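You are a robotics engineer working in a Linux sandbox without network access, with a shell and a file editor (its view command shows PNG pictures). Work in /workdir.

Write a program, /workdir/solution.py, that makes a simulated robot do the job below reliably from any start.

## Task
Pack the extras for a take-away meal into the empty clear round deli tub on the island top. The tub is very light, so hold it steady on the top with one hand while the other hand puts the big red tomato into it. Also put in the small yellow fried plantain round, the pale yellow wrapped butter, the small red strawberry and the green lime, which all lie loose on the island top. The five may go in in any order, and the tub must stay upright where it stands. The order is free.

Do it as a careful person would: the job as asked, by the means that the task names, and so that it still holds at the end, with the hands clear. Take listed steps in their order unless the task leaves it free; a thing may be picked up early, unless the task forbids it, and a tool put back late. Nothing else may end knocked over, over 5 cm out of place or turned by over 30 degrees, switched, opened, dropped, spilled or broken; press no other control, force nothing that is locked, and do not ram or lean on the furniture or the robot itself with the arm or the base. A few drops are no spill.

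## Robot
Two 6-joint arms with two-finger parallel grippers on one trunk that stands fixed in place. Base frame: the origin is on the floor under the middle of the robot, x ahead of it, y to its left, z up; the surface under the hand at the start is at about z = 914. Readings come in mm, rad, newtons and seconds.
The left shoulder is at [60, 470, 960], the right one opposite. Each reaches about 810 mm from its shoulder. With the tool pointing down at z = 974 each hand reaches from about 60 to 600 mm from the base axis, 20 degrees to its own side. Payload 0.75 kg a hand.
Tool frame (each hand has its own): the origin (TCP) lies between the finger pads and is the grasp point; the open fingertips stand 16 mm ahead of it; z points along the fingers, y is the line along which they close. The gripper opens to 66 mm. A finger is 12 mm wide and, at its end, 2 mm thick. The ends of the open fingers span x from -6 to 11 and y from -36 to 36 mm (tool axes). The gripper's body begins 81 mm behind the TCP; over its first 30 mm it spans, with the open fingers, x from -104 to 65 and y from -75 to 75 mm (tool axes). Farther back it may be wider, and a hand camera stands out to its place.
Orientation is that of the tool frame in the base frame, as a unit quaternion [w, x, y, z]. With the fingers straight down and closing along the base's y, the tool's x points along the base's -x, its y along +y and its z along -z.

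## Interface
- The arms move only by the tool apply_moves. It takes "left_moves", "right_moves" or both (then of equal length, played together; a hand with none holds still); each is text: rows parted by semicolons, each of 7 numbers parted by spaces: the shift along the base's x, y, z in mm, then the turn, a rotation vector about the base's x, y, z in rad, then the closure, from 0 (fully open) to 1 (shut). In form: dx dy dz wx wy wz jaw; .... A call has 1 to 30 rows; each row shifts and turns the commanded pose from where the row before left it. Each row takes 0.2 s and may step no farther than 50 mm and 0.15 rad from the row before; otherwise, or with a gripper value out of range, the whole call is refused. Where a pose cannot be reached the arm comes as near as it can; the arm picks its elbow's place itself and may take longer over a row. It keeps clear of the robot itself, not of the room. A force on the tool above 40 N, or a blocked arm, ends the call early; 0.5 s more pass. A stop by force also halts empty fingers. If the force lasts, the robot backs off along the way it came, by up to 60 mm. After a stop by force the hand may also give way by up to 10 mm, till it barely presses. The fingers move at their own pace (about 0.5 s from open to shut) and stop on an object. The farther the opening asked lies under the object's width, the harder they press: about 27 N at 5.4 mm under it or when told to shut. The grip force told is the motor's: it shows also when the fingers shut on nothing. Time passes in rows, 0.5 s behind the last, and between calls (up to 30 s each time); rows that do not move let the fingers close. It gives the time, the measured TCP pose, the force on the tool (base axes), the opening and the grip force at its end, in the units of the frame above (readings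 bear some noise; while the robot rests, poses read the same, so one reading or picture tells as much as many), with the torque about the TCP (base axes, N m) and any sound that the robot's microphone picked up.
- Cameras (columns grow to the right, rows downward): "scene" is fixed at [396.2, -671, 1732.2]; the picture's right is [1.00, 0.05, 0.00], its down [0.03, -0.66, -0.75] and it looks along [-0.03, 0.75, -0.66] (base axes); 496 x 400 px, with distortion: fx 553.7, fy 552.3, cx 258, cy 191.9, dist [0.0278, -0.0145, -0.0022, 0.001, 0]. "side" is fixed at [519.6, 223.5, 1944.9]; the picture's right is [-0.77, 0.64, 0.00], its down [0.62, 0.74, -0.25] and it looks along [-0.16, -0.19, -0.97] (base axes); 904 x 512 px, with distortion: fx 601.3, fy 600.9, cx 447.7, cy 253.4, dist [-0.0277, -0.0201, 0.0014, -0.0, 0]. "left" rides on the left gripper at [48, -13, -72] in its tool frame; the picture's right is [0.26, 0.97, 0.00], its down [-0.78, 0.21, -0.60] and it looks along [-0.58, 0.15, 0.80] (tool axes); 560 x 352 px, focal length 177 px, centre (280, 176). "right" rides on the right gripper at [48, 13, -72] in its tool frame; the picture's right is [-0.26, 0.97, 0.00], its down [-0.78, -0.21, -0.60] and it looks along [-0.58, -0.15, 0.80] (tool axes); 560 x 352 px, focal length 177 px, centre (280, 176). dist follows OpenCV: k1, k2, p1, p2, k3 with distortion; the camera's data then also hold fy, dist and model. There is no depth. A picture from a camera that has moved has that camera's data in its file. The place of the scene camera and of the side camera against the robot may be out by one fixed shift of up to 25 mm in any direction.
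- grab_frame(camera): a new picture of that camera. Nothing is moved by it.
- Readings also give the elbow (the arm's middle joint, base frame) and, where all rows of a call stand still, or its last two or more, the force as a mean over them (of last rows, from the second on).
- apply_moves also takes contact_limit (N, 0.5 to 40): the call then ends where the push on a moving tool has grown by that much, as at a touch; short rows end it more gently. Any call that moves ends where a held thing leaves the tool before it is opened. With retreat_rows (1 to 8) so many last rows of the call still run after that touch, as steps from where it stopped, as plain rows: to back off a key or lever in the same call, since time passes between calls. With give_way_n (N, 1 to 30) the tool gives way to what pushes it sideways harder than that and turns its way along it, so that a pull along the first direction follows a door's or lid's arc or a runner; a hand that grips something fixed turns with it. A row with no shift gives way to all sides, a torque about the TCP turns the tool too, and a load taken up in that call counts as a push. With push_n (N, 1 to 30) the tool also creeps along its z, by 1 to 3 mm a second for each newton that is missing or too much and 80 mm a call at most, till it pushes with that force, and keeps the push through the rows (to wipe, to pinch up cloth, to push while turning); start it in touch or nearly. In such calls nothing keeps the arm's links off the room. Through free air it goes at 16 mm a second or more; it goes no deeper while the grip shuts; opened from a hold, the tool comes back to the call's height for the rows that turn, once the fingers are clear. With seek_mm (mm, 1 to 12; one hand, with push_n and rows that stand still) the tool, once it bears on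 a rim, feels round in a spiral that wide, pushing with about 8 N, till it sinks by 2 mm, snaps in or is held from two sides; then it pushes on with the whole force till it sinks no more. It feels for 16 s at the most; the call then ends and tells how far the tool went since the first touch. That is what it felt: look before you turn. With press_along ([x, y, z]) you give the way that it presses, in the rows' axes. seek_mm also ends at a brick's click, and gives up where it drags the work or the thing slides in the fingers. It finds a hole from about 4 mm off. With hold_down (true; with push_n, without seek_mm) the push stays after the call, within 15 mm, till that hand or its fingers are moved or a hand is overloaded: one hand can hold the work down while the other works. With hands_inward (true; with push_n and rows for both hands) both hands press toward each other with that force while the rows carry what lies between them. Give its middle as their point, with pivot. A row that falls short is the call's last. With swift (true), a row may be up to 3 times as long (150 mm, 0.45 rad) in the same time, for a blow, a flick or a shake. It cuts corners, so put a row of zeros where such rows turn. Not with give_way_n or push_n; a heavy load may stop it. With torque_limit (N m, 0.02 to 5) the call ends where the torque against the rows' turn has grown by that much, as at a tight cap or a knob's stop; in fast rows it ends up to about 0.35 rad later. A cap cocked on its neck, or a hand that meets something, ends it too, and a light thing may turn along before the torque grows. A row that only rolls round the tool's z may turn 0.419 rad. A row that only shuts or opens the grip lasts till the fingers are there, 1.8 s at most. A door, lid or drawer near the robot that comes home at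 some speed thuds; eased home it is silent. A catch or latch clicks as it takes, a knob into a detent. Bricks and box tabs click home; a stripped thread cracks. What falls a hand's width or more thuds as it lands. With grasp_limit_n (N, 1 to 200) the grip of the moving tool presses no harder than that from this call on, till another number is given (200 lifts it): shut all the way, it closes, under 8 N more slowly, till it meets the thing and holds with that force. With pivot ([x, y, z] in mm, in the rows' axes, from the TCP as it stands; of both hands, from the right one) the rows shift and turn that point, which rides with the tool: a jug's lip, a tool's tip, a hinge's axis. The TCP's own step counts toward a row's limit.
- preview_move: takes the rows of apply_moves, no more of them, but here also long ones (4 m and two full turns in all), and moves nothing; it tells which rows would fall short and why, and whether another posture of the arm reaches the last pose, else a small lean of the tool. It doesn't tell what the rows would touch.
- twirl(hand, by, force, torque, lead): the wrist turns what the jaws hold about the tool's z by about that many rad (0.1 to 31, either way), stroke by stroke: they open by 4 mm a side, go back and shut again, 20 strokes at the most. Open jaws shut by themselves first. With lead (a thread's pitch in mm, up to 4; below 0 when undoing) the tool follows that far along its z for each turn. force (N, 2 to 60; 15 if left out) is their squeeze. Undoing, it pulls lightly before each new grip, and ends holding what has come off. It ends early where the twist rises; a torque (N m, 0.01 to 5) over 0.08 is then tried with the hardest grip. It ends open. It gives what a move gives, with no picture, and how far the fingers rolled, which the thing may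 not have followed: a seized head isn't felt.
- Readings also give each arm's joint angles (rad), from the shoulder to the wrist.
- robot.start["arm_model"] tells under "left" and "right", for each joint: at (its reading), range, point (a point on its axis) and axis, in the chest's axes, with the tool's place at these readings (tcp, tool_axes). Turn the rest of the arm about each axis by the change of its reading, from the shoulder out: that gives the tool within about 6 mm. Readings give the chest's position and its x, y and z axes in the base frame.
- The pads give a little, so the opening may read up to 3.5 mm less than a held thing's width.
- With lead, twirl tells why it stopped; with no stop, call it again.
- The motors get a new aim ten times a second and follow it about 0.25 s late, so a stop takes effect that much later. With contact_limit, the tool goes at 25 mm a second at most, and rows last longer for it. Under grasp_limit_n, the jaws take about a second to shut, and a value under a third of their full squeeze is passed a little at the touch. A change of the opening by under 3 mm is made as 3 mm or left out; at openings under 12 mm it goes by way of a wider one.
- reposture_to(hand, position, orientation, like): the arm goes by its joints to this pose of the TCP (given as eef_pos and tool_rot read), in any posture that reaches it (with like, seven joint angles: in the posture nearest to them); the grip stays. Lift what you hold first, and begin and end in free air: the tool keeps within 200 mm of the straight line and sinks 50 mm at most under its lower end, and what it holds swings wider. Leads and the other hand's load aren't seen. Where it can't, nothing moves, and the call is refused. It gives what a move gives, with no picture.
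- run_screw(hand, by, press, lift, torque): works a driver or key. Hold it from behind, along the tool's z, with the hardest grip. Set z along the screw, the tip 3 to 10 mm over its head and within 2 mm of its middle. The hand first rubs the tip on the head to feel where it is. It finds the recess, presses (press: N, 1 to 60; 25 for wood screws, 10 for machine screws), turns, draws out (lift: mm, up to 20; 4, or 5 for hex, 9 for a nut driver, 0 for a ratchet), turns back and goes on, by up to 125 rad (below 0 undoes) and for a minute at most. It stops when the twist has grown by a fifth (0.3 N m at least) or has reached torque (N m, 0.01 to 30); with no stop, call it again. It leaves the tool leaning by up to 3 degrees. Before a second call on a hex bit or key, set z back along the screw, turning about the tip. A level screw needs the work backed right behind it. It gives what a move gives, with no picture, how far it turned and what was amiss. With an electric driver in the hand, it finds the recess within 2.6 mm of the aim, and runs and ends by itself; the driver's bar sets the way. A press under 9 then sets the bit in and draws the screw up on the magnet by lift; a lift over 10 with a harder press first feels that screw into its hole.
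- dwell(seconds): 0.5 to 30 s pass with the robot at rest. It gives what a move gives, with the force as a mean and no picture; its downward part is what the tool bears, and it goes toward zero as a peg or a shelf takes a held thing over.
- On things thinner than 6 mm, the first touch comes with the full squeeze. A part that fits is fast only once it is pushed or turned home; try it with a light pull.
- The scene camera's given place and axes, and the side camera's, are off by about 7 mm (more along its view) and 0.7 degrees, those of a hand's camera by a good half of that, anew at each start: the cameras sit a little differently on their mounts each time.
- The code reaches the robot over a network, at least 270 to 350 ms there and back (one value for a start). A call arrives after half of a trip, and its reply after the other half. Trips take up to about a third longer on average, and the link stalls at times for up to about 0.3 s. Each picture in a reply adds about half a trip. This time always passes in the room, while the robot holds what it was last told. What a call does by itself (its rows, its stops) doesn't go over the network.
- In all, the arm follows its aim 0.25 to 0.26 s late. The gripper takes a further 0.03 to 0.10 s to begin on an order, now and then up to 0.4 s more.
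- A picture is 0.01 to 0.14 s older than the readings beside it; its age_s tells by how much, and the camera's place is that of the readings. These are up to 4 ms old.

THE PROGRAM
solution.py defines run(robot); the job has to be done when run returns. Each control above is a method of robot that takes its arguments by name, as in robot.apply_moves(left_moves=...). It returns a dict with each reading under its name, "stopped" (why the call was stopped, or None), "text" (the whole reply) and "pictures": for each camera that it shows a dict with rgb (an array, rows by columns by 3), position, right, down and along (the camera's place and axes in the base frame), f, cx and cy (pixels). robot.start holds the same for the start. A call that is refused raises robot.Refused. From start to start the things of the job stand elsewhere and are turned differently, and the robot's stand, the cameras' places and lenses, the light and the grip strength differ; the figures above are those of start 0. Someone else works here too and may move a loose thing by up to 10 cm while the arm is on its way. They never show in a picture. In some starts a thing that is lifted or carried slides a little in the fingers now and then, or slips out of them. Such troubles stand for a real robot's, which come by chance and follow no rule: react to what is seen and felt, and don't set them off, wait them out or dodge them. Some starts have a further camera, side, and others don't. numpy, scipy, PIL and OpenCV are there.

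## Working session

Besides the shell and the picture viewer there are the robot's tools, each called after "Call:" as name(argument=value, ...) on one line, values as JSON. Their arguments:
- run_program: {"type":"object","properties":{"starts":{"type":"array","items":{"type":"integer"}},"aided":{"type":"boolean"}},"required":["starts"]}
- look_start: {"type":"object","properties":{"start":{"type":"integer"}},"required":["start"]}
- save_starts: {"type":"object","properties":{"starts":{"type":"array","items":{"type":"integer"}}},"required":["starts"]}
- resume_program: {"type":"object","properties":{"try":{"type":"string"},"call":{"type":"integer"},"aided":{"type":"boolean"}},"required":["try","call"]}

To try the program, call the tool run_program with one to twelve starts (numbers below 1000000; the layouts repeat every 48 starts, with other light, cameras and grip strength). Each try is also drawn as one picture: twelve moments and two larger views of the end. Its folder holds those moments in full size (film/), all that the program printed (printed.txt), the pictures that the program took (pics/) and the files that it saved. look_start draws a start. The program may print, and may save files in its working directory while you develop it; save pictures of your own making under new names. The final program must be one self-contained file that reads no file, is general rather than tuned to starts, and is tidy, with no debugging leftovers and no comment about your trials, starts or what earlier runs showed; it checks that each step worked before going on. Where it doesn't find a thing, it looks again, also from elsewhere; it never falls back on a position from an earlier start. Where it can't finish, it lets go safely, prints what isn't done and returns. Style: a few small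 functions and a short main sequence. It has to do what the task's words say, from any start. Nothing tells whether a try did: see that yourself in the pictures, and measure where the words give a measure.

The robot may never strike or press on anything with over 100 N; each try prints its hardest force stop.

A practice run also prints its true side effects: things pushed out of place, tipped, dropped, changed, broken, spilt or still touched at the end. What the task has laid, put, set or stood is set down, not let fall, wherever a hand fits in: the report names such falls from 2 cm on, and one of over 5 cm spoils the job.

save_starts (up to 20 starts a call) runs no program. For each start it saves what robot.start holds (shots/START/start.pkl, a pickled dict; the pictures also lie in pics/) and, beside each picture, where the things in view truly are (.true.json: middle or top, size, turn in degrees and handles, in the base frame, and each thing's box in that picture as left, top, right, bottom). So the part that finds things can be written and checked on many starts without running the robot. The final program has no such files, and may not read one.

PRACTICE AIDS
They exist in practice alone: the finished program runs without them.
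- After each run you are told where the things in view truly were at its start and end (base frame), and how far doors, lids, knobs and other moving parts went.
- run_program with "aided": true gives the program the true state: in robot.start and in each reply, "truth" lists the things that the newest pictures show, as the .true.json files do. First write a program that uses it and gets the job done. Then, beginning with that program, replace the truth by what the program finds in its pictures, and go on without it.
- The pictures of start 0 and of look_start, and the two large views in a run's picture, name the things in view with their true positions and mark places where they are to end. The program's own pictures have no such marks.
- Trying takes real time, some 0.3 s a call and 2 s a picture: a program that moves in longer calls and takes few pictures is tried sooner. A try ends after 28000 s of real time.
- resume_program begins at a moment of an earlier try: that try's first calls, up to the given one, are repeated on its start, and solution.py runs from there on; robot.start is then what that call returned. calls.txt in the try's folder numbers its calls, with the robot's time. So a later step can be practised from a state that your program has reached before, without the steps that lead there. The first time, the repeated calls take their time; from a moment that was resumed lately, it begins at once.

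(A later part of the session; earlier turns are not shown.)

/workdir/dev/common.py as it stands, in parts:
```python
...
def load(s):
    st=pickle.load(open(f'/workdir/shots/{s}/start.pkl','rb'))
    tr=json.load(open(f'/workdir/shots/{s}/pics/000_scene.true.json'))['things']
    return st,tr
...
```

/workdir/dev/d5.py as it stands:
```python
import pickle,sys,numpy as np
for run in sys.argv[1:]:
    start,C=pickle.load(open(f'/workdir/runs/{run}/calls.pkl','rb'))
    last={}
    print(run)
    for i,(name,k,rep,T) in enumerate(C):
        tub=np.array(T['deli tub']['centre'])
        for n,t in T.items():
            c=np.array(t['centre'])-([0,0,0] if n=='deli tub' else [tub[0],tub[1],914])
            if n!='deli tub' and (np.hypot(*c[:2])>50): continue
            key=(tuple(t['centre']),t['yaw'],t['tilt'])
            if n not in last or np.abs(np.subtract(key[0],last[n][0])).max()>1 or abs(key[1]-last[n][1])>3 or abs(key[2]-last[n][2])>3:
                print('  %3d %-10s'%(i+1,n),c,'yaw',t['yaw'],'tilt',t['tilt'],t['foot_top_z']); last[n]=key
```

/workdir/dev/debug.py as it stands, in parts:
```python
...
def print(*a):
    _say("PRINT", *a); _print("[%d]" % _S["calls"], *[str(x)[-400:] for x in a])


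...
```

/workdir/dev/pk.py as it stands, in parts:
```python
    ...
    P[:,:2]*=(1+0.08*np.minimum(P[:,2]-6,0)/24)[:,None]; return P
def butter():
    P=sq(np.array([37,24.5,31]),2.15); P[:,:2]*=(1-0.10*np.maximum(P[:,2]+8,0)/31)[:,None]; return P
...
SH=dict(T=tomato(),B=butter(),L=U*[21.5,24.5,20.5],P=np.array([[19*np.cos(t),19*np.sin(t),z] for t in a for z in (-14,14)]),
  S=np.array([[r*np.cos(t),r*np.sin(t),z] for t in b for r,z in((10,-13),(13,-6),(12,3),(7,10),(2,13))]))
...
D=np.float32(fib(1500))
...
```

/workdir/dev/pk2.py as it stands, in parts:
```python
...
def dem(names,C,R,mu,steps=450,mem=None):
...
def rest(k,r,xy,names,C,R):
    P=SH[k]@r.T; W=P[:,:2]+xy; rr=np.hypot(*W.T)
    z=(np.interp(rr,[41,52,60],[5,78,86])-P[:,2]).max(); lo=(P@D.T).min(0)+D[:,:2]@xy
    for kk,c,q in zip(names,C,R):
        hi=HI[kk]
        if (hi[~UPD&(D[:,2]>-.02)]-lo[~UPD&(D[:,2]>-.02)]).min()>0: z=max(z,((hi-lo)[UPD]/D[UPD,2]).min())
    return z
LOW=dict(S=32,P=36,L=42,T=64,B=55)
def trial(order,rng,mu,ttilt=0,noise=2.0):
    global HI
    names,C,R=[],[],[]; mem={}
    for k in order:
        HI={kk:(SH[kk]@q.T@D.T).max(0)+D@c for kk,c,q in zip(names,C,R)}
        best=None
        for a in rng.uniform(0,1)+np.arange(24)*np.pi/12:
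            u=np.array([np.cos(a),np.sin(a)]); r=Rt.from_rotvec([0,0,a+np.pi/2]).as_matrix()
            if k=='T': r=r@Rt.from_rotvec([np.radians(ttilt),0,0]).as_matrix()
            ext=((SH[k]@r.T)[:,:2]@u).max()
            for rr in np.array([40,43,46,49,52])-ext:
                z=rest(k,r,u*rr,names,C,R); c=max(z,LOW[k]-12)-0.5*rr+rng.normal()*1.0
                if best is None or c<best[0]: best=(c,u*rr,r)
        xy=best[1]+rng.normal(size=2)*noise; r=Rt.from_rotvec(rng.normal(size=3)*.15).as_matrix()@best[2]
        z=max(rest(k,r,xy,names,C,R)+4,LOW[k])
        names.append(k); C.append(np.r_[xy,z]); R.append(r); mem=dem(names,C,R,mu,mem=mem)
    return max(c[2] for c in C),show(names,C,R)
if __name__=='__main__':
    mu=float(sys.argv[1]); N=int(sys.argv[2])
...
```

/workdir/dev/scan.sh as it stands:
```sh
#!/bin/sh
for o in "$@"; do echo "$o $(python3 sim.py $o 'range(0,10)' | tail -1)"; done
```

View /workdir/start0/pics/000_side.png

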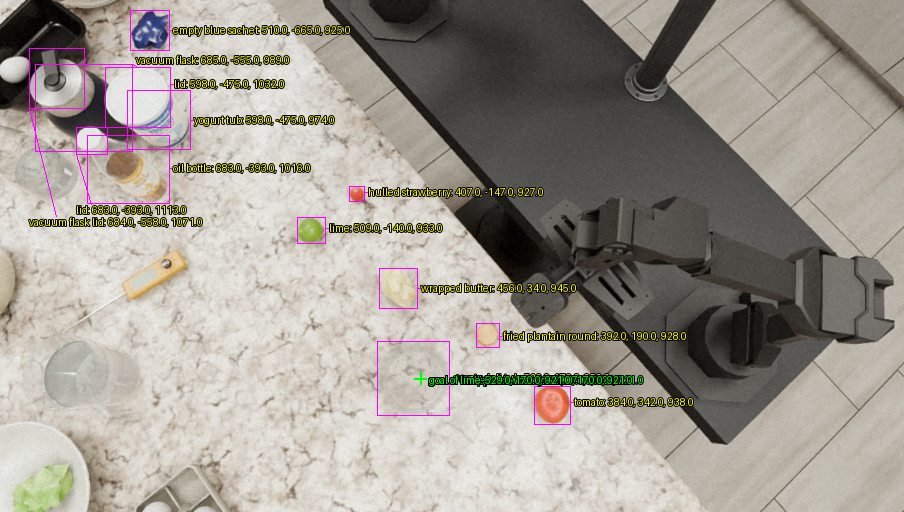

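```bash
cd /workdir/dev; python3 d5.py 019_start1 019_start5 | cut -c1-110; grep -h -E "== pack|lowered.*load|^\[.*\] tub " ../runs/019_start1/log.txt ../runs/019_start5/log.txt | cut -c1-260
```

```text
019_start1
    1 deli tub   [472. -65. 953.] yaw 175.0 tilt 0 [914.0, 992.0]
   27 strawberry [ 24.   9. 120.] yaw 166.0 tilt 25 [1014.0, 1054.0]
   30 strawberry [20. 12. 58.] yaw 158.0 tilt 18 [953.0, 990.0]
   31 strawberry [22. 14. 51.] yaw 157.0 tilt 18 [946.0, 983.0]
   32 strawberry [19. 15. 42.] yaw 158.0 tilt 18 [937.0, 974.0]
   33 strawberry [19. 12. 31.] yaw 158.0 tilt 18 [927.0, 964.0]
   34 deli tub   [474. -62. 953.] yaw 177.0 tilt 0 [914.0, 992.0]
   34 strawberry [23. 15. 17.] yaw 161.0 tilt 0 [918.0, 945.0]
   63 deli tub   [475. -56. 957.] yaw 173.0 tilt 5 [912.0, 1003.0]
   63 strawberry [23. 12. 20.] yaw 157.0 tilt 5 [919.0, 948.0]
   65 tomato     [ -5. -16. 130.] yaw 65.0 tilt 40 [1002.0, 1086.0]
   67 tomato     [ -3. -15.  93.] yaw 56.0 tilt 40 [963.0, 1052.0]
   68 tomato     [ -6. -13.  75.] yaw 61.0 tilt 21 [951.0, 1027.0]
   69 deli tub   [475. -55. 954.] yaw 173.0 tilt 1 [914.0, 993.0]
   69 tomato     [ -6. -13.  66.] yaw 62.0 tilt 20 [943.0, 1018.0]
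   69 strawberry [23. 14. 18.] yaw 157.0 tilt 1 [918.0, 945.0]
   74 tomato     [ -5. -14.  65.] yaw 62.0 tilt 20 [941.0, 1016.0]
   75 deli tub   [474. -58. 953.] yaw 176.0 tilt 0 [914.0, 992.0]
   75 tomato     [-5. -8. 28.] yaw 64.0 tilt 7 [912.0, 972.0]
   75 strawberry [22. 19. 17.] yaw 146.0 tilt 0 [918.0, 945.0]
  107 butter     [ 16.   4. 137.] yaw 158.0 tilt 25 [1005.0, 1096.0]
  110 butter     [ 13.  18. 112.] yaw 143.0 tilt 26 [985.0, 1067.0]
  111 butter     [ 13.  20. 106.] yaw 143.0 tilt 27 [979.0, 1061.0]
  112 butter     [14. 18. 99.] yaw 146.0 tilt 26 [972.0, 1055.0]
  113 deli tub   [477. -54. 953.] yaw 177.0 tilt 0 [914.0, 992.0]
  113 tomato     [-6. -8. 28.] yaw 64.0 tilt 7 [912.0, 972.0]
  113 butter     [11. 11. 88.] yaw 147.0 tilt 27 [960.0, 1045.0]
  113 strawberry [21. 20. 17.] yaw 147.0 tilt 0 [918.0, 945.0]
  114 deli tub   [478. -51. 953.] yaw 177.0 tilt 0 [914.0, 992.0]
  114 tomato     [ -9. -11.  28.] yaw 67.0 tilt 6 [913.0, 972.0]
  114 butter     [10.  9. 79.] yaw 148.0 tilt 44 [949.0, 1036.0]
  114 strawberry [22. 19. 17.] yaw 146.0 tilt 0 [918.0, 945.0]
  115 deli tub   [481. -48. 953.] yaw 179.0 tilt 0 [914.0, 992.0]
  115 tomato     [ -9. -11.  28.] yaw 70.0 tilt 6 [913.0, 972.0]
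  115 butter     [16. 10. 83.] yaw 150.0 tilt 26 [953.0, 1042.0]
  115 strawberry [21. 20. 17.] yaw 148.0 tilt 0 [918.0, 945.0]
  132 lime       [-18. -13. 135.] yaw 65.0 tilt 58 [1010.0, 1089.0]
  135 lime       [-18. -17. 106.] yaw 69.0 tilt 60 [981.0, 1059.0]
  136 lime       [-19. -18.  98.] yaw 69.0 tilt 60 [973.0, 1051.0]
  137 lime       [-21. -19.  87.] yaw 69.0 tilt 60 [962.0, 1040.0]
  138 butter     [13.  9. 80.] yaw 151.0 tilt 40 [947.0, 1042.0]
  138 lime       [-20. -16.  82.] yaw 70.0 tilt 61 [958.0, 1035.0]
  139 deli tub   [479. -48. 953.] yaw 178.0 tilt 0 [914.0, 993.0]
  139 tomato     [ -9. -10.  28.] yaw 69.0 tilt 5 [914.0, 971.0]
  139 butter     [12.  9. 79.] yaw 153.0 tilt 42 [947.0, 1039.0]
  139 strawberry [21. 20. 18.] yaw 147.0 tilt 0 [918.0, 945.0]
  139 lime       [-19. -17.  72.] yaw 67.0 tilt 61 [948.0, 1025.0]
  159 plantain   [-26.  22. 132.] yaw -68.0 tilt 18 [1024.0, 1067.0]
  162 plantain   [-28.  17. 116.] yaw -68.0 tilt 21 [1007.0, 1052.0]
  163 plantain   [-29.  17. 111.] yaw -70.0 tilt 28 [1001.0, 1050.0]
  164 plantain   [-31.  19. 105.] yaw -77.0 tilt 43 [990.0, 1047.0]
  165 deli tub   [481. -49. 953.] yaw 177.0 tilt 0 [914.0, 992.0]
  165 tomato     [ -9. -11.  28.] yaw 68.0 tilt 5 [913.0, 971.0]
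  165 plantain   [-33.  21.  99.] yaw -79.0 tilt 47 [984.0, 1041.0]
  165 butter     [13.  7. 78.] yaw 155.0 tilt 43 [946.0, 1038.0]
  165 strawberry [22. 19. 18.] yaw 146.0 tilt 0 [919.0, 946.0]
  165 lime       [-19. -18.  72.] yaw 63.0 tilt 61 [947.0, 1025.0]
  166 deli tub   [483. -51. 953.] yaw 177.0 tilt 0 [914.0, 992.0]
  166 tomato     [ -9. -10.  28.] yaw 68.0 tilt 5 [913.0, 970.0]
  166 plantain   [-33.  21.  94.] yaw -79.0 tilt 46 [980.0, 1037.0]
  166 butter     [14.  7. 77.] yaw 156.0 tilt 44 [945.0, 1037.0]
  166 strawberry [22. 20. 18.] yaw 145.0 tilt 0 [919.0, 946.0]
  167 plantain   [-34.  22.  94.] yaw -76.0 tilt 47 [979.0, 1036.0]
  168 deli tub   [480. -50. 954.] yaw 176.0 tilt 1 [914.0, 994.0]
  168 tomato     [ -9. -10.  28.] yaw 67.0 tilt 5 [914.0, 971.0]
  168 plantain   [-32.  21.  93.] yaw -77.0 tilt 59 [977.0, 1037.0]
  168 butter     [15.  6. 79.] yaw 156.0 tilt 44 [945.0, 1040.0]
  168 strawberry [23. 19. 18.] yaw 144.0 tilt 1 [918.0, 946.0]
  168 lime       [-20. -17.  72.] yaw 63.0 tilt 60 [947.0, 1025.0]
  169 tomato     [-10. -10.  28.] yaw 67.0 tilt 5 [913.0, 971.0]
  169 plantain   [-33.  22.  94.] yaw -61.0 tilt 57 [979.0, 1036.0]
  169 strawberry [22. 18. 17.] yaw 144.0 tilt 0 [918.0, 945.0]
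  169 lime       [-21. -17.  72.] yaw 62.0 tilt 60 [947.0, 1025.0]
  171 plantain   [-33.  20.  93.] yaw -66.0 tilt 59 [977.0, 1036.0]
019_start5
    1 deli tub   [491.  82. 953.] yaw 127.0 tilt 0 [914.0, 992.0]
   53 strawberry [ 14.   0. 113.] yaw -150.0 tilt 36 [1007.0, 1047.0]
   56 strawberry [  7. -12.  57.] yaw -137.0 tilt 35 [951.0, 992.0]
   57 strawberry [  9. -10.  49.] yaw -137.0 tilt 34 [942.0, 983.0]
   58 strawberry [  7. -14.  40.] yaw -137.0 tilt 34 [934.0, 975.0]
   59 strawberry [  7. -13.  28.] yaw -138.0 tilt 34 [921.0, 962.0]
   60 deli tub   [488.  80. 953.] yaw 127.0 tilt 0 [914.0, 992.0]
   60 strawberry [ 13. -25.  17.] yaw -135.0 tilt 0 [918.0, 945.0]
   88 deli tub   [483.  74. 957.] yaw 136.0 tilt 5 [911.0, 1003.0]
   88 strawberry [ 16. -20.  19.] yaw -127.0 tilt 5 [918.0, 948.0]
   90 tomato     [ -4.  24. 122.] yaw 145.0 tilt 24 [996.0, 1076.0]
   92 tomato     [-10.  21. 100.] yaw 155.0 tilt 26 [975.0, 1053.0]
   93 tomato     [-10.  19.  93.] yaw 153.0 tilt 20 [971.0, 1042.0]
   94 deli tub   [482.  76. 955.] yaw 135.0 tilt 2 [914.0, 996.0]
   94 tomato     [-11.  17.  80.] yaw 149.0 tilt 11 [961.0, 1027.0]
   94 strawberry [ 15. -22.  19.] yaw -127.0 tilt 2 [919.0, 947.0]
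   95 deli tub   [482.  74. 953.] yaw 134.0 tilt 0 [914.0, 993.0]
   95 tomato     [-10.  18.  77.] yaw 148.0 tilt 11 [958.0, 1023.0]
   95 strawberry [ 15. -23.  18.] yaw -127.0 tilt 0 [918.0, 945.0]
   98 deli tub   [479.  77. 953.] yaw 134.0 tilt 0 [914.0, 992.0]
   98 tomato     [-9. 17. 77.] yaw 149.0 tilt 11 [958.0, 1024.0]
   98 strawberry [ 15. -23.  18.] yaw -128.0 tilt 0 [918.0, 945.0]
   99 tomato     [-7. 14. 30.] yaw 153.0 tilt 16 [909.0, 979.0]
  100 deli tub   [481.  77. 953.] yaw 133.0 tilt 0 [914.0, 992.0]
  103 tomato     [-7. 13. 30.] yaw 153.0 tilt 15 [909.0, 979.0]
  103 strawberry [ 15. -24.  18.] yaw -128.0 tilt 0 [918.0, 945.0]
  105 tomato     [-10.  13.  28.] yaw 156.0 tilt 7 [912.0, 972.0]
  127 butter     [  7. -23. 132.] yaw -149.0 tilt 74 [995.0, 1096.0]
  128 butter     [ 10. -12. 131.] yaw -138.0 tilt 75 [995.0, 1096.0]
  131 butter     [  6. -16.  98.] yaw -142.0 tilt 79 [963.0, 1062.0]
  132 deli tub   [484.  75. 953.] yaw 134.0 tilt 0 [914.0, 992.0]
  132 tomato     [-11.  12.  28.] yaw 158.0 tilt 7 [912.0, 972.0]
  132 butter     [  4. -16.  89.] yaw -143.0 tilt 80 [954.0, 1053.0]
  132 strawberry [ 15. -24.  17.] yaw -127.0 tilt 0 [918.0, 945.0]
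  133 butter     [  3. -15.  80.] yaw -142.0 tilt 79 [944.0, 1044.0]
  134 deli tub   [485.  72. 953.] yaw 133.0 tilt 0 [914.0, 992.0]
  134 tomato     [-11.  13.  28.] yaw 157.0 tilt 8 [911.0, 973.0]
  134 butter     [  2. -14.  75.] yaw -147.0 tilt 82 [941.0, 1038.0]
  134 strawberry [ 14. -23.  17.] yaw -129.0 tilt 0 [918.0, 945.0]
  135 butter     [  2. -15.  76.] yaw -152.0 tilt 85 [943.0, 1037.0]
  136 deli tub   [488.  71. 953.] yaw 137.0 tilt 0 [914.0, 992.0]
  136 tomato     [-11.  12.  28.] yaw 162.0 tilt 8 [912.0, 973.0]
  136 butter     [  4. -12.  79.] yaw -157.0 tilt 89 [947.0, 1038.0]
  136 strawberry [ 17. -23.  17.] yaw -124.0 tilt 0 [918.0, 945.0]
  137 butter     [  2. -14.  76.] yaw -161.0 tilt 93 [943.0, 1036.0]
  154 lime       [-12.  34. 156.] yaw 164.0 tilt 32 [1033.0, 1107.0]
  157 lime       [  4.  33. 110.] yaw 160.0 tilt 31 [987.0, 1061.0]
  158 lime       [  3.  35. 109.] yaw 161.0 tilt 31 [985.0, 1060.0]
  159 lime       [ 3. 34. 99.] yaw 161.0 tilt 31 [976.0, 1050.0]
  160 butter     [  1. -13.  74.] yaw -163.0 tilt 94 [942.0, 1035.0]
  160 lime       [ 2. 35. 90.] yaw 160.0 tilt 31 [967.0, 1041.0]
  161 lime       [ 2. 34. 89.] yaw 158.0 tilt 37 [964.0, 1041.0]
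  162 tomato     [-11.  12.  28.] yaw 166.0 tilt 8 [911.0, 973.0]
  162 lime       [ 2. 34. 89.] yaw 159.0 tilt 42 [964.0, 1042.0]
  182 plantain   [ 35.  11. 121.] yaw 30.0 tilt 27 [1012.0, 1058.0]
  185 plantain   [ 30.   8. 119.] yaw 33.0 tilt 27 [1009.0, 1056.0]
  186 plantain   [ 31.   8. 110.] yaw 33.0 tilt 27 [1001.0, 1047.0]
  187 deli tub   [488.  73. 953.] yaw 140.0 tilt 0 [914.0, 992.0]
  187 plantain   [33.  5. 98.] yaw 37.0 tilt 41 [984.0, 1039.0]
  187 butter     [  2. -13.  74.] yaw -161.0 tilt 95 [941.0, 1035.0]
  187 strawberry [ 17. -21.  17.] yaw -121.0 tilt 0 [918.0, 945.0]
  187 lime       [ 0. 35. 88.] yaw 161.0 tilt 44 [963.0, 1041.0]
  188 deli tub   [485.  73. 953.] yaw 139.0 tilt 0 [914.0, 992.0]
  188 tomato     [-12.  12.  28.] yaw 167.0 tilt 8 [911.0, 973.0]
  188 plantain   [36.  7. 93.] yaw 37.0 tilt 40 [979.0, 1034.0]
  188 butter     [  2. -13.  73.] yaw -161.0 tilt 93 [941.0, 1034.0]
  188 strawberry [ 17. -22.  17.] yaw -122.0 tilt 0 [918.0, 945.0]
  188 lime       [ 0. 34. 88.] yaw 162.0 tilt 47 [962.0, 1041.0]
  189 plantain   [36.  6. 89.] yaw 35.0 tilt 34 [981.0, 1026.0]
  190 plantain   [35.  5. 88.] yaw 52.0 tilt 42 [977.0, 1028.0]
[ 15  24s] tub [473. -68.] err [ 1. -3.] tilt 0 | stra e[-1. -5. -1.] | toma e[4. 0. 0.] | butt e[-3. -1. -5.] | lime e[-4. -2.  1.] | plan e[-0. -1.  1.]
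[ 15  24s] == pack strawberry
[ 33  60s]    lowered right [16.8 11.4 41.3] ang [13. 11.  1.] err [ 0.6 -0.2 -2.9] [-0.2  0.1  0.2] F 21 load [18.6 12.7 30.7] true [19. 12. 31.]
[ 41  71s] tub [474. -67.] err [ 0. -5.] tilt 0 | stra IN[25. 17. 10.]true[23. 15. 17.] | toma e[4. 0. 0.] | butt e[-3. -1. -5.] | lime e[-4. -2.  1.] | plan e[-0. -1.  1.]
[ 41  71s] == pack tomato
[ 74 133s]    lowered right [ -6.4 -11.7  75.4] ang [   1.   18. -106.] err [-1.  -0.8  2.7] [0.1 0.1 0.1] F 11 load [ -7.8 -11.5  70.6] true [ -5. -14.  65.]
[ 87 156s] tub [476. -62.] err [ 2. -4.] tilt 0 | stra IN[25. 17. 10.]true[22. 20. 17.] | toma IN[-6. -7. 31.]true[-5. -7. 28.] | butt e[-3. -1. -5.] | lime e[-4. -2.  1.] | plan e[-0. -1.  1.]
[ 87 156s] == pack butter
[113 199s]    lowered right [16.4 19.6 81.7] ang [ 17.  20. -36.] err [ 0.  -1.5  0.8] [-0.3  0.8  0.4] F 10 load [14.4 18.6 84.1] true [11. 11. 88.]
[120 207s] tub [484. -51.] err [ 3. -3.] tilt 0 | stra IN[25. 17. 10.]true[21. 21. 17.] | toma IN[-6. -7. 31.]true[ -9. -11.  28.] | butt IN[15. 11. 74.]true[16. 10. 83.] | lime e[-4. -2.  1.] | plan e[-0. -1.  1.]
[120 207s] == pack lime
[138 239s]    lowered right [-23.4 -22.4  88.1] ang [22. 34. 54.] err [1.1 1.5 2.2] [-0.4  0.6  0.3] F 15 load [-20.6 -17.9  82.6] true [-20. -16.  82.]
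[146 252s] tub [480. -50.] err [ 2. -2.] tilt 0 | stra IN[25. 17. 10.]true[21. 20. 17.] | toma IN[-6. -7. 31.]true[ -9. -10.  28.] | butt IN[13.  9. 70.]true[12.  9. 79.] | lime IN[-22. -20.  76.]true[-19. -17.  72.] | plan e[-0. -1.  1.]
[146 252s] == pack plantain
[167 291s]    lowered left [-31.1  19.4 100.1] ang [ 30. -22. -59.] err [1.9 1.2 1.7] [-0.2 -0.6  0.4] F 16 load [-26.1  19.   95.3] true [-34.  22.  94.]
[175 303s] tub [480. -54.] err [ 1. -5.] tilt 0 | stra IN[25. 17. 10.]true[22. 18. 17.] | toma IN[-6. -7. 31.]true[-10. -10.  28.] | butt IN[11. 11. 76.]true[16.  5. 79.] | lime IN[-25. -15.  75.]true[-21. -17.  72.] | plan IN[-30.  23.  98.]true[-33.  20.  93
[194 340s] tub [481. -53.] err [ 2. -4.] tilt 0 | stra IN[25. 17. 10.]true[22. 18. 17.] | toma IN[-6. -7. 31.]true[-10. -10.  28.] | butt IN[11. 11. 76.]true[16.  5. 79.] | lime IN[-25. -15.  75.]true[-21. -17.  72.] | plan IN[-32.  22.  93.]true[-33.  20.  93
[ 15  26s] tub [490.  86.] err [-1.  4.] tilt 0 | stra e[ 4.  3. -2.] | toma e[-1. -1. -0.] | butt e[-0.  2. -6.] | lime e[ 2. -1.  1.] | plan e[ 1.  2. -0.]
[ 15  26s] == pack strawberry
[ 34  63s]    lowered right [-180.5 -172.2   22.7] ang [17. -1.  0.] err [ 0.7 -0.6  0.3] [ 0.3 -0.3  0.1] F 12 load [-178.7 -172.8   14.8] true [-180. -169.   17.]
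[ 59 108s]    lowered left [  9.8 -10.2  38.7] ang [  9. -10. 111.] err [-1.1 -1.1  0. ] [-0.2 -0.3 -0.6] F 16 load [ 11.1 -15.3  29.5] true [  7. -13.  28.]
[ 66 115s] tub [487.  83.] err [-1.  3.] tilt 0 | stra IN[ 11. -21.  35.]true[ 13. -25.  17.] | toma e[-1. -1. -0.] | butt e[-0.  2. -6.] | lime e[ 2. -1.  1.] | plan e[ 1.  2. -0.]
[ 66 115s] == pack tomato
[ 98 177s]    lowered left [-11.3  16.6  80.6] ang [  1. -19. 113.] err [-2.4  0.8  5.5] [ 0.  -0.2  0.6] F 18 load [-13.   13.6  78.3] true [-9. 17. 77.]
[111 201s] tub [482.  80.] err [1. 4.] tilt 0 | stra IN[ 11. -21.  35.]true[ 15. -24.  17.] | toma IN[-11.   9.  34.]true[-10.  13.  28.] | butt e[-0.  2. -6.] | lime e[ 2. -1.  1.] | plan e[ 1.  2. -0.]
[111 201s] == pack butter
[134 248s]    lowered left [ 10.  -17.   79.1] ang [ 24. -17.  84.] err [ 0.1 -1.3  1.4] [ 0.2  0.1 -0.1] F 15 load [ 10.7 -21.7  78.7] true [  2. -14.  75.]
[141 255s] tub [489.  75.] err [0. 4.] tilt 0 | stra IN[ 11. -21.  35.]true[ 16. -23.  17.] | toma IN[-11.   9.  34.]true[-12.  12.  28.] | butt IN[  4. -17.  72.]true[  2. -14.  76.] | lime e[ 2. -1.  1.] | plan e[ 1.  2. -0.]
[141 255s] == pack lime
[160 292s]    lowered right [-0.3 26.7 93.6] ang [23. 54. 83.] err [-0.3  0.5  0.4] [-0.3  0.5  0.2] F 20 load [ 1.7 32.  89.3] true [ 2. 35. 90.]
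[169 308s] tub [489.  77.] err [1. 5.] tilt 0 | stra IN[ 11. -21.  35.]true[ 17. -23.  17.] | toma IN[-11.   9.  34.]true[-11.  12.  28.] | butt IN[ -1. -14.  74.]true[  2. -14.  74.] | lime IN[ 1. 32. 88.]true[ 2. 34. 89.] | plan e[ 1.  2. -0.]
[169 308s] == pack plantain
[188 345s]    lowered left [31.4  8.3 99.6] ang [ 13. -23. -19.] err [0.7 0.7 0.3] [-0.  -0.1  0.3] F 27 load [33.8  5.8 92.3] true [36.  7. 93.]
[196 356s] tub [487.  77.] err [2. 4.] tilt 0 | stra IN[ 11. -21.  35.]true[ 17. -21.  17.] | toma IN[-11.   9.  34.]true[-11.  13.  28.] | butt IN[  1. -13.  79.]true[  2. -13.  74.] | lime IN[-2. 33. 88.]true[ 0. 35. 88.] | plan IN[33.  4. 88.]true[35.  5. 8
[212 390s] tub [484.  78.] err [-1.  5.] tilt 0 | stra IN[ 11. -21.  35.]true[ 17. -21.  17.] | toma IN[-11.   9.  34.]true[-11.  13.  28.] | butt IN[  1. -13.  79.]true[  2. -13.  74.] | lime IN[-2. 33. 88.]true[ 0. 35. 88.] | plan IN[33.  4. 88.]true[35.  5.
```

```bash
which gcc cc clang g++ tcc rustc go; python3 -c "import numba" ; ls /tmp/hull_*; cd /workdir/dev; cat lg.py; sleep 400; cat /tmp/scan1.txt /tmp/scan2.txt
```

```text
/tmp/hull_butter.npy
exec(open('/workdir/dev/core.py').read()+open('/workdir/dev/find.py').read()+open('/workdir/dev/plan.py').read())
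import pickle,time,glob,sys
np.set_printoptions(precision=1,suppress=True,linewidth=200)
def loadlog(run):
    d=glob.glob(f'/workdir/runs/{run}*')[0]
    log,(grey,weight,bare,sp)=pickle.load(open(d+'/log.pkl','rb'))
    top=TopMap(); top.grey,top.weight,top.bare=np.float32(grey),np.float32(weight),bare; top.known=np.float32(top.weight>0)
    top.veins=(blurred(top.grey,top.known,1.2)-blurred(top.grey,top.known,6))*top.known
    for e in log:
        if e['tag']=='first': e['pose']=sp
    return log,top
def mk(e):
    K,P=e['lens'],e['pose']
    return View(dict(rgb=cv2.imdecode(e['rgb'],1),f=K[0,0],fy=K[1,1],cx=K[0,2]+.5,cy=K[1,2]+.5,position=P[:3,3],right=P[:3,0],down=P[:3,1],along=P[:3,2]))
def montage(ims,nc,name='/tmp/m.png'):
    H=max(i.shape[0] for i in ims); W=max(i.shape[1] for i in ims)
    ims=[np.pad(i,((0,H-i.shape[0]),(0,W-i.shape[1]),(0,0))) for i in ims]
    while len(ims)%nc: ims.append(ims[0]*0)
    cv2.imwrite(name,np.vstack([np.hstack(ims[i:i+nc]) for i in range(0,len(ims),nc)])[:,:,::-1])
STBLP median [30. 18. 73. 70. 70.] max sorted [72. 73. 74. 74. 75. 75. 75. 75. 77. 85.]
STBPL median [30. 18. 73. 65. 77.] max sorted [72. 74. 74. 75. 75. 78. 78. 79. 83. 86.]
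STLBP median [30. 18. 81. 68. 58.] max sorted [78. 79. 79. 80. 81. 82. 82. 82. 84. 85.]
STPBL median [30. 18. 80. 52. 72.] max sorted [76. 77. 78. 79. 80. 80. 81. 84. 89. 93.]
STLPB median [30. 18. 85. 62. 57.] max sorted [78. 83. 84. 84. 85. 86. 86. 87. 89. 89.]
LBTPS median [74. 52. 53. 86. 25.] max sorted [79. 79. 80. 81. 88. 88. 90. 92. 94. 98.]
PBTLS median [81. 46. 59. 19. 93.] max sorted [83. 88. 89. 92. 92. 93. 94. 94. 94. 95.]
SBTLP median [68. 18. 37. 77. 83.] max sorted [78. 79. 82. 82. 84. 85. 85. 86. 89. 93.]
SBPTL median [75. 18. 37. 39. 78.] max sorted [74. 74. 75. 76. 77. 79. 80. 80. 88. 95.]
SPBTL median [76. 18. 50. 22. 89.] max sorted [86. 87. 88. 89. 90. 90. 90. 91. 93. 94.]which: no gcc in (/usr/local/sbin:/usr/local/bin:/usr/sbin:/usr/bin:/sbin:/bin)
which: no cc in (/usr/local/sbin:/usr/local/bin:/usr/sbin:/usr/bin:/sbin:/bin)
which: no clang in (/usr/local/sbin:/usr/local/bin:/usr/sbin:/usr/bin:/sbin:/bin)
which: no g++ in (/usr/local/sbin:/usr/local/bin:/usr/sbin:/usr/bin:/sbin:/bin)
which: no tcc in (/usr/local/sbin:/usr/local/bin:/usr/sbin:/usr/bin:/sbin:/bin)
which: no rustc in (/usr/local/sbin:/usr/local/bin:/usr/sbin:/usr/bin:/sbin:/bin)
which: no go in (/usr/local/sbin:/usr/local/bin:/usr/sbin:/usr/bin:/sbin:/bin)
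Traceback (most recent call last):
  File "<string>", line 1, in <module>
    import numba
ModuleNotFoundError: No module named 'numba'
```

```bash
cd /workdir/dev; python3 h2.py butter 019_start0 019_start1 019_start3 019_start4 019_start5 019_start6 019_start17 019_start20 018_start8 018_start20 017_start15 016_start2; cp /tmp/hull_butter.npy hull_butter.npy
```

```text
171
-30 x -30 32 y -22 20 area 2053
-25 x -32 34 y -24 21 area 2414
-20 x -33 36 y -25 23 area 2612
-15 x -35 37 y -25 23 area 2714
-10 x -35 36 y -25 23 area 2698
-5 x -35 35 y -24 22 area 2580
0 x -34 33 y -23 21 area 2385
5 x -31 32 y -21 20 area 2120
10 x -29 29 y -19 20 area 1715
15 x -26 22 y -18 19 area 1236
20 x -22 17 y -16 17 area 855
25 x -18 11 y -13 12 area 331
30 x -10 -10 y 4 4 area 1
volume 116.608 centroid [-0.3 -0.5 -7.3]
```

View /tmp/m.png

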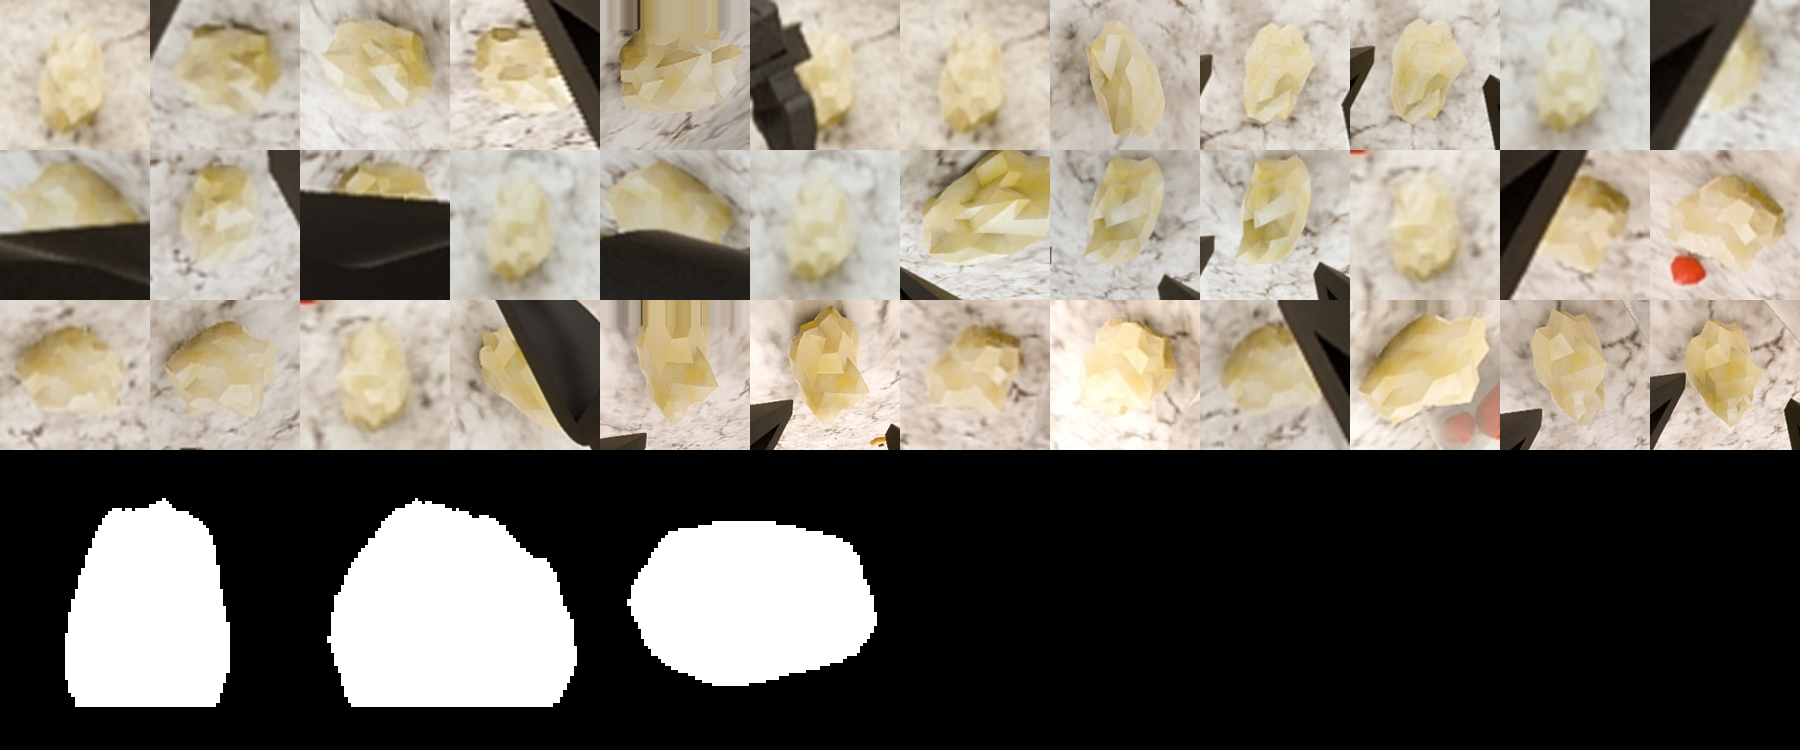

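```bash
cd /workdir/dev; cat /tmp/scan1.txt /tmp/scan2.txt | cut -c1-120; pkill -f scan.sh; pkill -f sim.py
python3 - <<'EOF'
import numpy as np
from scipy.spatial import ConvexHull
G=np.load('hull_butter.npy'); G=G[G[:,2]>=-31]
def fib(n):
    z=np.linspace(-1,1,n+2)[1:-1]; a=2.39996*np.arange(n); r=np.sqrt(1-z*z); return np.c_[r*np.cos(a),r*np.sin(a),z]
V=G[np.unique((G@fib(600).T).argmax(0))]; print(len(V),V.min(0),V.max(0),ConvexHull(V).volume)
np.save('butter_pts.npy',V*[0.99,0.99,1])
EOF
sed -i 's|^def butter():|def butter():\n    return np.load("/workdir/dev/butter_pts.npy")+[0,0,6]\ndef butter0():|' pk.py
(OMP_NUM_THREADS=1 OPENBLAS_NUM_THREADS=1 python3 pk.py 1 400 > /tmp/p1.txt & OMP_NUM_THREADS=1 OPENBLAS_NUM_THREADS=1 python3 pk.py 2 400 > /tmp/p2.txt; wait); head -16 /tmp/p1.txt; head -16 /tmp/p2.txt
```

```text
STBLP median [30. 18. 73. 70. 70.] max sorted [72. 73. 74. 74. 75. 75. 75. 75. 77. 85.]
STBPL median [30. 18. 73. 65. 77.] max sorted [72. 74. 74. 75. 75. 78. 78. 79. 83. 86.]
STLBP median [30. 18. 81. 68. 58.] max sorted [78. 79. 79. 80. 81. 82. 82. 82. 84. 85.]
STPBL median [30. 18. 80. 52. 72.] max sorted [76. 77. 78. 79. 80. 80. 81. 84. 89. 93.]
STLPB median [30. 18. 85. 62. 57.] max sorted [78. 83. 84. 84. 85. 86. 86. 87. 89. 89.]
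STPLB median [30. 18. 84. 53. 66.] max sorted [82. 82. 82. 83. 84. 84. 84. 86. 87. 89.]
LBTPS median [74. 52. 53. 86. 25.] max sorted [79. 79. 80. 81. 88. 88. 90. 92. 94. 98.]
PBTLS median [81. 46. 59. 19. 93.] max sorted [83. 88. 89. 92. 92. 93. 94. 94. 94. 95.]
SBTLP median [68. 18. 37. 77. 83.] max sorted [78. 79. 82. 82. 84. 85. 85. 86. 89. 93.]
SBPTL median [75. 18. 37. 39. 78.] max sorted [74. 74. 75. 76. 77. 79. 80. 80. 88. 95.]
SPBTL median [76. 18. 50. 22. 89.] max sorted [86. 87. 88. 89. 90. 90. 90. 91. 93. 94.]
BLPST median [80. 42. 35. 63. 47.] max sorted [76. 78. 78. 80. 80. 81. 83. 84. 85. 95.]
256 [-36. -25. -31.] [37. 23. 30.] 120093.83333333323
391 [69. 72. 76. 84. 91.]
62 0.3 P[-10. -20.  19.]/0,0 S[-30.   3.  20.]/85,65 L[22.  4. 25.]/13,12 B[-12.  23.  61.]/2,0 T[  3. -24.  62.]/70,62
63 0.2 S[ 21. -20.  19.]/3,3 P[19. 14. 23.]/89,64 L[-13. -18.  25.]/17,2 T[ 21. -14.  63.]/79,2 B[-14.  18.  63.]/64,60
63 0.2 S[ -2. -27.  19.]/70,70 P[20. -0. 22.]/89,68 L[-23.   1.  26.]/40,30 T[ 3. 24. 60.]/85,28 B[  3. -23.  63.]/39,37
65 0.2 S[  9. -28.  16.]/56,54 P[-21.  -8.  24.]/89,83 L[17. 14. 25.]/22,22 T[-16.  18.  61.]/89,57 B[ 11. -22.  65.]/29,28
65 0.5 P[22. -2. 24.]/89,80 T[-18. -10.  33.]/74,74 L[ 20. -20.  61.]/59,39 S[-34.  12.  63.]/52,44 B[10. 23. 65.]/25,24
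66 0.3 S[16. 22. 17.]/87,72 P[ -4. -23.  20.]/2,2 L[-15.  17.  26.]/17,0 B[22.  8. 57.]/58,58 T[-22. -11.  66.]/80,77
66 0.2 P[19. 11. 19.]/0,0 L[ -3. -22.  25.]/22,22 S[16. 31. 44.]/32,17 T[-20.  13.  54.]/82,82 B[ 21. -10.  66.]/22,10
66 0.5 S[-30.  -5.  19.]/74,42 P[  1. -22.  22.]/89,22 T[ 6. 20. 34.]/77,76 L[ 22. -18.  58.]/83,70 B[-23.  -6.  66.]/18,9
66 0.4 P[-18. -16.  21.]/5,5 L[ 3. 20. 25.]/14,2 S[-28.  20.  41.]/54,34 T[-21. -12.  63.]/88,43 B[24. -5. 66.]/39,38
66 0.2 S[-23.  18.  19.]/4,4 P[-19. -13.  19.]/0,0 L[15. 16. 26.]/54,54 T[ 10. -21.  58.]/67,67 B[-11.  21.  66.]/17,1
66 0.4 S[  4. -13.  18.]/0,0 P[18. 15. 20.]/3,3 L[-22.   6.  25.]/31,31 B[ -1. -23.  63.]/89,87 T[-2. 25. 66.]/83,1
66 0.6 S[26. 11. 19.]/82,81 P[ 13. -18.  23.]/89,22 T[-10.  18.  34.]/79,76 L[28.  6. 61.]/79,11 B[ -6. -24.  66.]/40,39
67 0.6 S[ 5. 26. 16.]/54,45 P[-22.   7.  19.]/1,0 T[ 17. -11.  33.]/83,43 L[ 9. 28. 63.]/56,55 B[-20. -11.  67.]/74,69
67 0.5 P[-23.  -4.  24.]/89,9 L[ 4. 21. 25.]/21,12 S[-21.  29.  51.]/39,38 B[24.  9. 66.]/39,33 T[-16. -20.  67.]/88,21
67 0.5 S[-27.  -8.  16.]/55,52 P[  2. -17.  19.]/0,0 L[-10.  21.  28.]/80,40 B[24. -6. 59.]/17,1 T[-25.  -5.  67.]/86,78
372 [69. 72. 76. 82. 90.]
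62 0.2 S[-18. -23.  18.]/0,0 P[ 13. -17.  24.]/81,22 L[-7. 23. 26.]/86,81 B[-21. -13.  62.]/7,5 T[23.  8. 62.]/77,3
63 0.5 P[ 3. 23. 19.]/0,0 S[31.  2. 19.]/63,13 L[  6. -22.  26.]/46,46 T[23. 10. 60.]/86,36 B[-22.  -7.  63.]/21,20
63 0.3 P[ 6. 21. 19.]/0,0 L[  4. -21.  25.]/8,7 S[  2. -36.  55.]/19,8 T[-24.   4.  57.]/83,6 B[23.  9. 63.]/48,48
64 0.3 S[13. 28. 19.]/71,42 L[-20.   8.  25.]/9,5 P[22. -4. 26.]/74,16 T[ -7. -23.  61.]/73,21 B[ 5. 23. 64.]/36,34
64 0.6 P[-15.  16.  19.]/0,0 S[14. 27. 20.]/15,12 L[ -0. -22.  25.]/7,5 T[-25.   1.  62.]/86,33 B[23.  6. 64.]/72,72
64 0.2 S[27. -7. 18.]/0,0 P[ -1. -23.  22.]/89,22 L[-6. 21. 26.]/30,27 T[-24.  -5.  64.]/64,25 B[25.  1. 64.]/9,9
65 0.8 S[-29.  11.  17.]/64,39 P[-17. -17.  21.]/6,5 B[18. 10. 36.]/18,9 L[  4. -29.  63.]/88,2 T[-24.   8.  65.]/87,76
65 0.3 S[-16.  27.  20.]/18,4 L[23.  5. 26.]/56,56 P[-21.  -5.  27.]/62,55 T[-7. 24. 62.]/74,55 B[  1. -23.  65.]/28,24
66 0.5 S[12. 30. 21.]/45,29 T[  7. -14.  29.]/4,1 B[-22.  14.  63.]/9,7 L[27. 11. 64.]/56,36 P[  3. -28.  66.]/19,11
66 1.2 S[26. 12. 20.]/42,4 P[ 17. -19.  22.]/10,6 B[-16.  15.  35.]/20,0 L[23. 19. 66.]/82,79 T[  2. -24.  66.]/61,22
67 0.6 S[-16. -26.  19.]/79,19 P[ 15. -18.  20.]/4,4 T[-13.  16.  33.]/74,68 L[-18. -23.  62.]/87,10 B[24.  2. 67.]/64,62
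67 0.2 P[ 4. 18. 19.]/0,0 S[-27.  14.  24.]/23,14 L[-14. -19.  26.]/69,67 T[-11.  21.  61.]/73,73 B[ 21. -14.  67.]/45,45
67 0.6 S[ 13. -21.  17.]/83,59 P[20. 10. 19.]/1,0 B[-20. -10.  38.]/53,53 T[24. -4. 63.]/86,33 L[-10.  28.  67.]/54,54
67 0.2 S[-22.  19.  18.]/0,0 P[-15. -17.  19.]/0,0 L[17. 15. 25.]/5,5 T[ 13. -20.  60.]/77,45 B[-18.  20.  67.]/81,80
67 1.0 P[-22.  -7.  21.]/5,4 S[-16.  27.  21.]/38,22 B[21.  2. 37.]/22,11 L[ -7. -29.  63.]/89,62 T[-13.  18.  67.]/63,56
```

```bash
cd /workdir/dev; cat > pk3.py <<'EOF'
import os
os.environ['OMP_NUM_THREADS']=os.environ['OPENBLAS_NUM_THREADS']='1'
exec(open('pk2.py').read().split("def trial")[0])
def options(k,rot,names,C,R,rng,n=24):
    global HI
    HI={kk:(SH[kk]@q.T@D.T).max(0)+D@c for kk,c,q in zip(names,C,R)}
    out=[]
    for a in rng.uniform(0,1)+np.arange(n)*2*np.pi/n:
        u=np.array([np.cos(a),np.sin(a)]); r=Rt.from_rotvec([0,0,a+np.pi/2]).as_matrix()@rot
        ext=((SH[k]@r.T)[:,:2]@u).max(); best=None
        for rr in np.array([40,42,44,46,48,50,52])-ext:
            z=rest(k,r,u*rr,names,C,R); c=max(z,LOW[k]-12)-0.5*rr+rng.normal()*.7
            if best is None or c<best[0]: best=(c,u*rr,r,z)
        out.append(best)
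    return out
def trial(order,rots,rng,mu,look,noise=2.0):
    names,C,R=[],[],[]; mem={}
    for i,k in enumerate(order):
        def rot(k):
            p,q=np.radians(rots.get(k,(0,0)))   # pitch about the radial axis, roll outward about the tangential one
            return Rt.from_rotvec([q,0,0]).as_matrix()@Rt.from_rotvec([0,p,0]).as_matrix()@Rt.from_rotvec([0,0,flip]).as_matrix()
        flip=np.pi*rng.integers(2)
        opts=options(k,rot(k),names,C,R,rng)
        if look and i==3:
            opts=[(max(o[0]+.5*np.hypot(*o[1]),min(p[3] for p in options(order[4],rot(order[4]),names+[k],C+[np.r_[o[1],o[3]]],R+[o[2]],rng)))+.1*o[0],*o[1:]) for o in sorted(opts,key=lambda o:o[0])[:10]]
        best=min(opts,key=lambda o:o[0])
        xy=best[1]+rng.normal(size=2)*noise; r=Rt.from_rotvec(rng.normal(size=3)*.12).as_matrix()@best[2]
        options(k,rot(k),names,C,R,rng,1)
        xy=xy*min(1,(np.hypot(*best[1])+1)/np.hypot(*xy))
        z=max(rest(k,r,xy,names,C,R)+3,LOW[k])
        names.append(k); C.append(np.r_[xy,z]); R.append(r); mem=dem(names,C,R,mu,mem=mem)
    z={k:(c+r@[0,0,6*(k=='B')])[2] for k,c,r in zip(names,C,R)}
    return [z[k] for k in 'TSBPL']+[np.hypot(*C[names.index('B')][:2])]
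if __name__=='__main__':
    N=int(sys.argv[1])
    for spec in sys.argv[2:]:
        order,rots,look=eval(spec); rng=np.random.default_rng(0); t0=time.time()
        out=np.array([trial(order,rots,rng,0.7,look) for _ in range(N)])
        print(spec,'med TSBPL rB',np.median(out,0),'max pct 10/50/75/90',np.percentile(out[:,:5].max(1),[10,50,75,90]),'%.0fs'%(time.time()-t0),flush=True)
EOF
(python3 pk3.py 16 "'STBLP',{},0" "'STBLP',{},1" "'STBLP',{'B':(0,25)},1" "'STBLP',{'B':(0,-25)},1" "'STBLP',{'B':(45,0)},1" "'STBLP',{'B':(90,0)},1" "'STBLP',{'B':(120,0)},1" "'STBLP',{'B':(180,0)},1" > /tmp/p1.txt & python3 pk3.py 16 "'PLSBT',{},0" "'PLSBT',{'T':(0,45)},0" "'PLSBT',{'T':(0,-45)},0" "'PLSBT',{'T':(0,80)},0" "'PLSTB',{},0" "'PLSTB',{'T':(0,-60)},0" "'PLSTB',{'T':(0,90)},0" "'LPSBT',{'T':(0,70)},0" "'BSPTL',{'T':(0,70),'P':(0,70)},1"  > /tmp/p2.txt; wait); cat /tmp/p1.txt /tmp/p2.txt
```

```text
'STBLP',{},0 med TSBPL rB [31. 18. 78. 69. 73. 25.] max pct 10/50/75/90 [75. 78. 79. 83.] 16s
'STBLP',{},1 med TSBPL rB [30. 18. 75. 67. 73. 26.] max pct 10/50/75/90 [73. 77. 79. 80.] 20s
'STBLP',{'B':(0,25)},1 med TSBPL rB [30. 18. 73. 76. 74. 24.] max pct 10/50/75/90 [73. 76. 79. 85.] 20s
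'STBLP',{'B':(0,-25)},1 med TSBPL rB [30. 18. 79. 83. 74. 20.] max pct 10/50/75/90 [76. 87. 90. 93.] 23s
'STBLP',{'B':(45,0)},1 med TSBPL rB [30. 18. 78. 68. 74. 25.] max pct 10/50/75/90 [75. 81. 85. 85.] 20s
'STBLP',{'B':(90,0)},1 med TSBPL rB [30. 18. 73. 69. 74. 25.] max pct 10/50/75/90 [72. 74. 78. 81.] 18s
'STBLP',{'B':(120,0)},1 med TSBPL rB [30. 18. 69. 67. 73. 26.] max pct 10/50/75/90 [72. 74. 76. 77.] 18s
'STBLP',{'B':(180,0)},1 med TSBPL rB [30. 18. 62. 66. 72. 25.] max pct 10/50/75/90 [71. 73. 74. 77.] 18s
'PLSBT',{},0 med TSBPL rB [78. 18. 67. 19. 26. 22.] max pct 10/50/75/90 [76. 78. 82. 83.] 16s
'PLSBT',{'T':(0,45)},0 med TSBPL rB [77. 18. 67. 19. 25. 23.] max pct 10/50/75/90 [71. 77. 79. 82.] 16s
'PLSBT',{'T':(0,-45)},0 med TSBPL rB [79. 18. 67. 19. 26. 23.] max pct 10/50/75/90 [76. 79. 81. 83.] 17s
'PLSBT',{'T':(0,80)},0 med TSBPL rB [72. 18. 67. 19. 25. 22.] max pct 10/50/75/90 [70. 72. 73. 78.] 17s
'PLSTB',{},0 med TSBPL rB [58. 18. 98. 19. 25. 27.] max pct 10/50/75/90 [ 91.  98. 101. 102.] 17s
'PLSTB',{'T':(0,-60)},0 med TSBPL rB [60. 18. 90. 19. 26. 26.] max pct 10/50/75/90 [85. 90. 93. 95.] 16s
'PLSTB',{'T':(0,90)},0 med TSBPL rB [59. 18. 92. 19. 25. 26.] max pct 10/50/75/90 [81. 92. 95. 99.] 16s
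'LPSBT',{'T':(0,70)},0 med TSBPL rB [72. 18. 66. 19. 25. 22.] max pct 10/50/75/90 [70. 72. 73. 75.] 15s
'BSPTL',{'T':(0,70),'P':(0,70)},1 med TSBPL rB [75. 18. 36. 40. 76. 14.] max pct 10/50/75/90 [75. 78. 81. 83.] 24s
```

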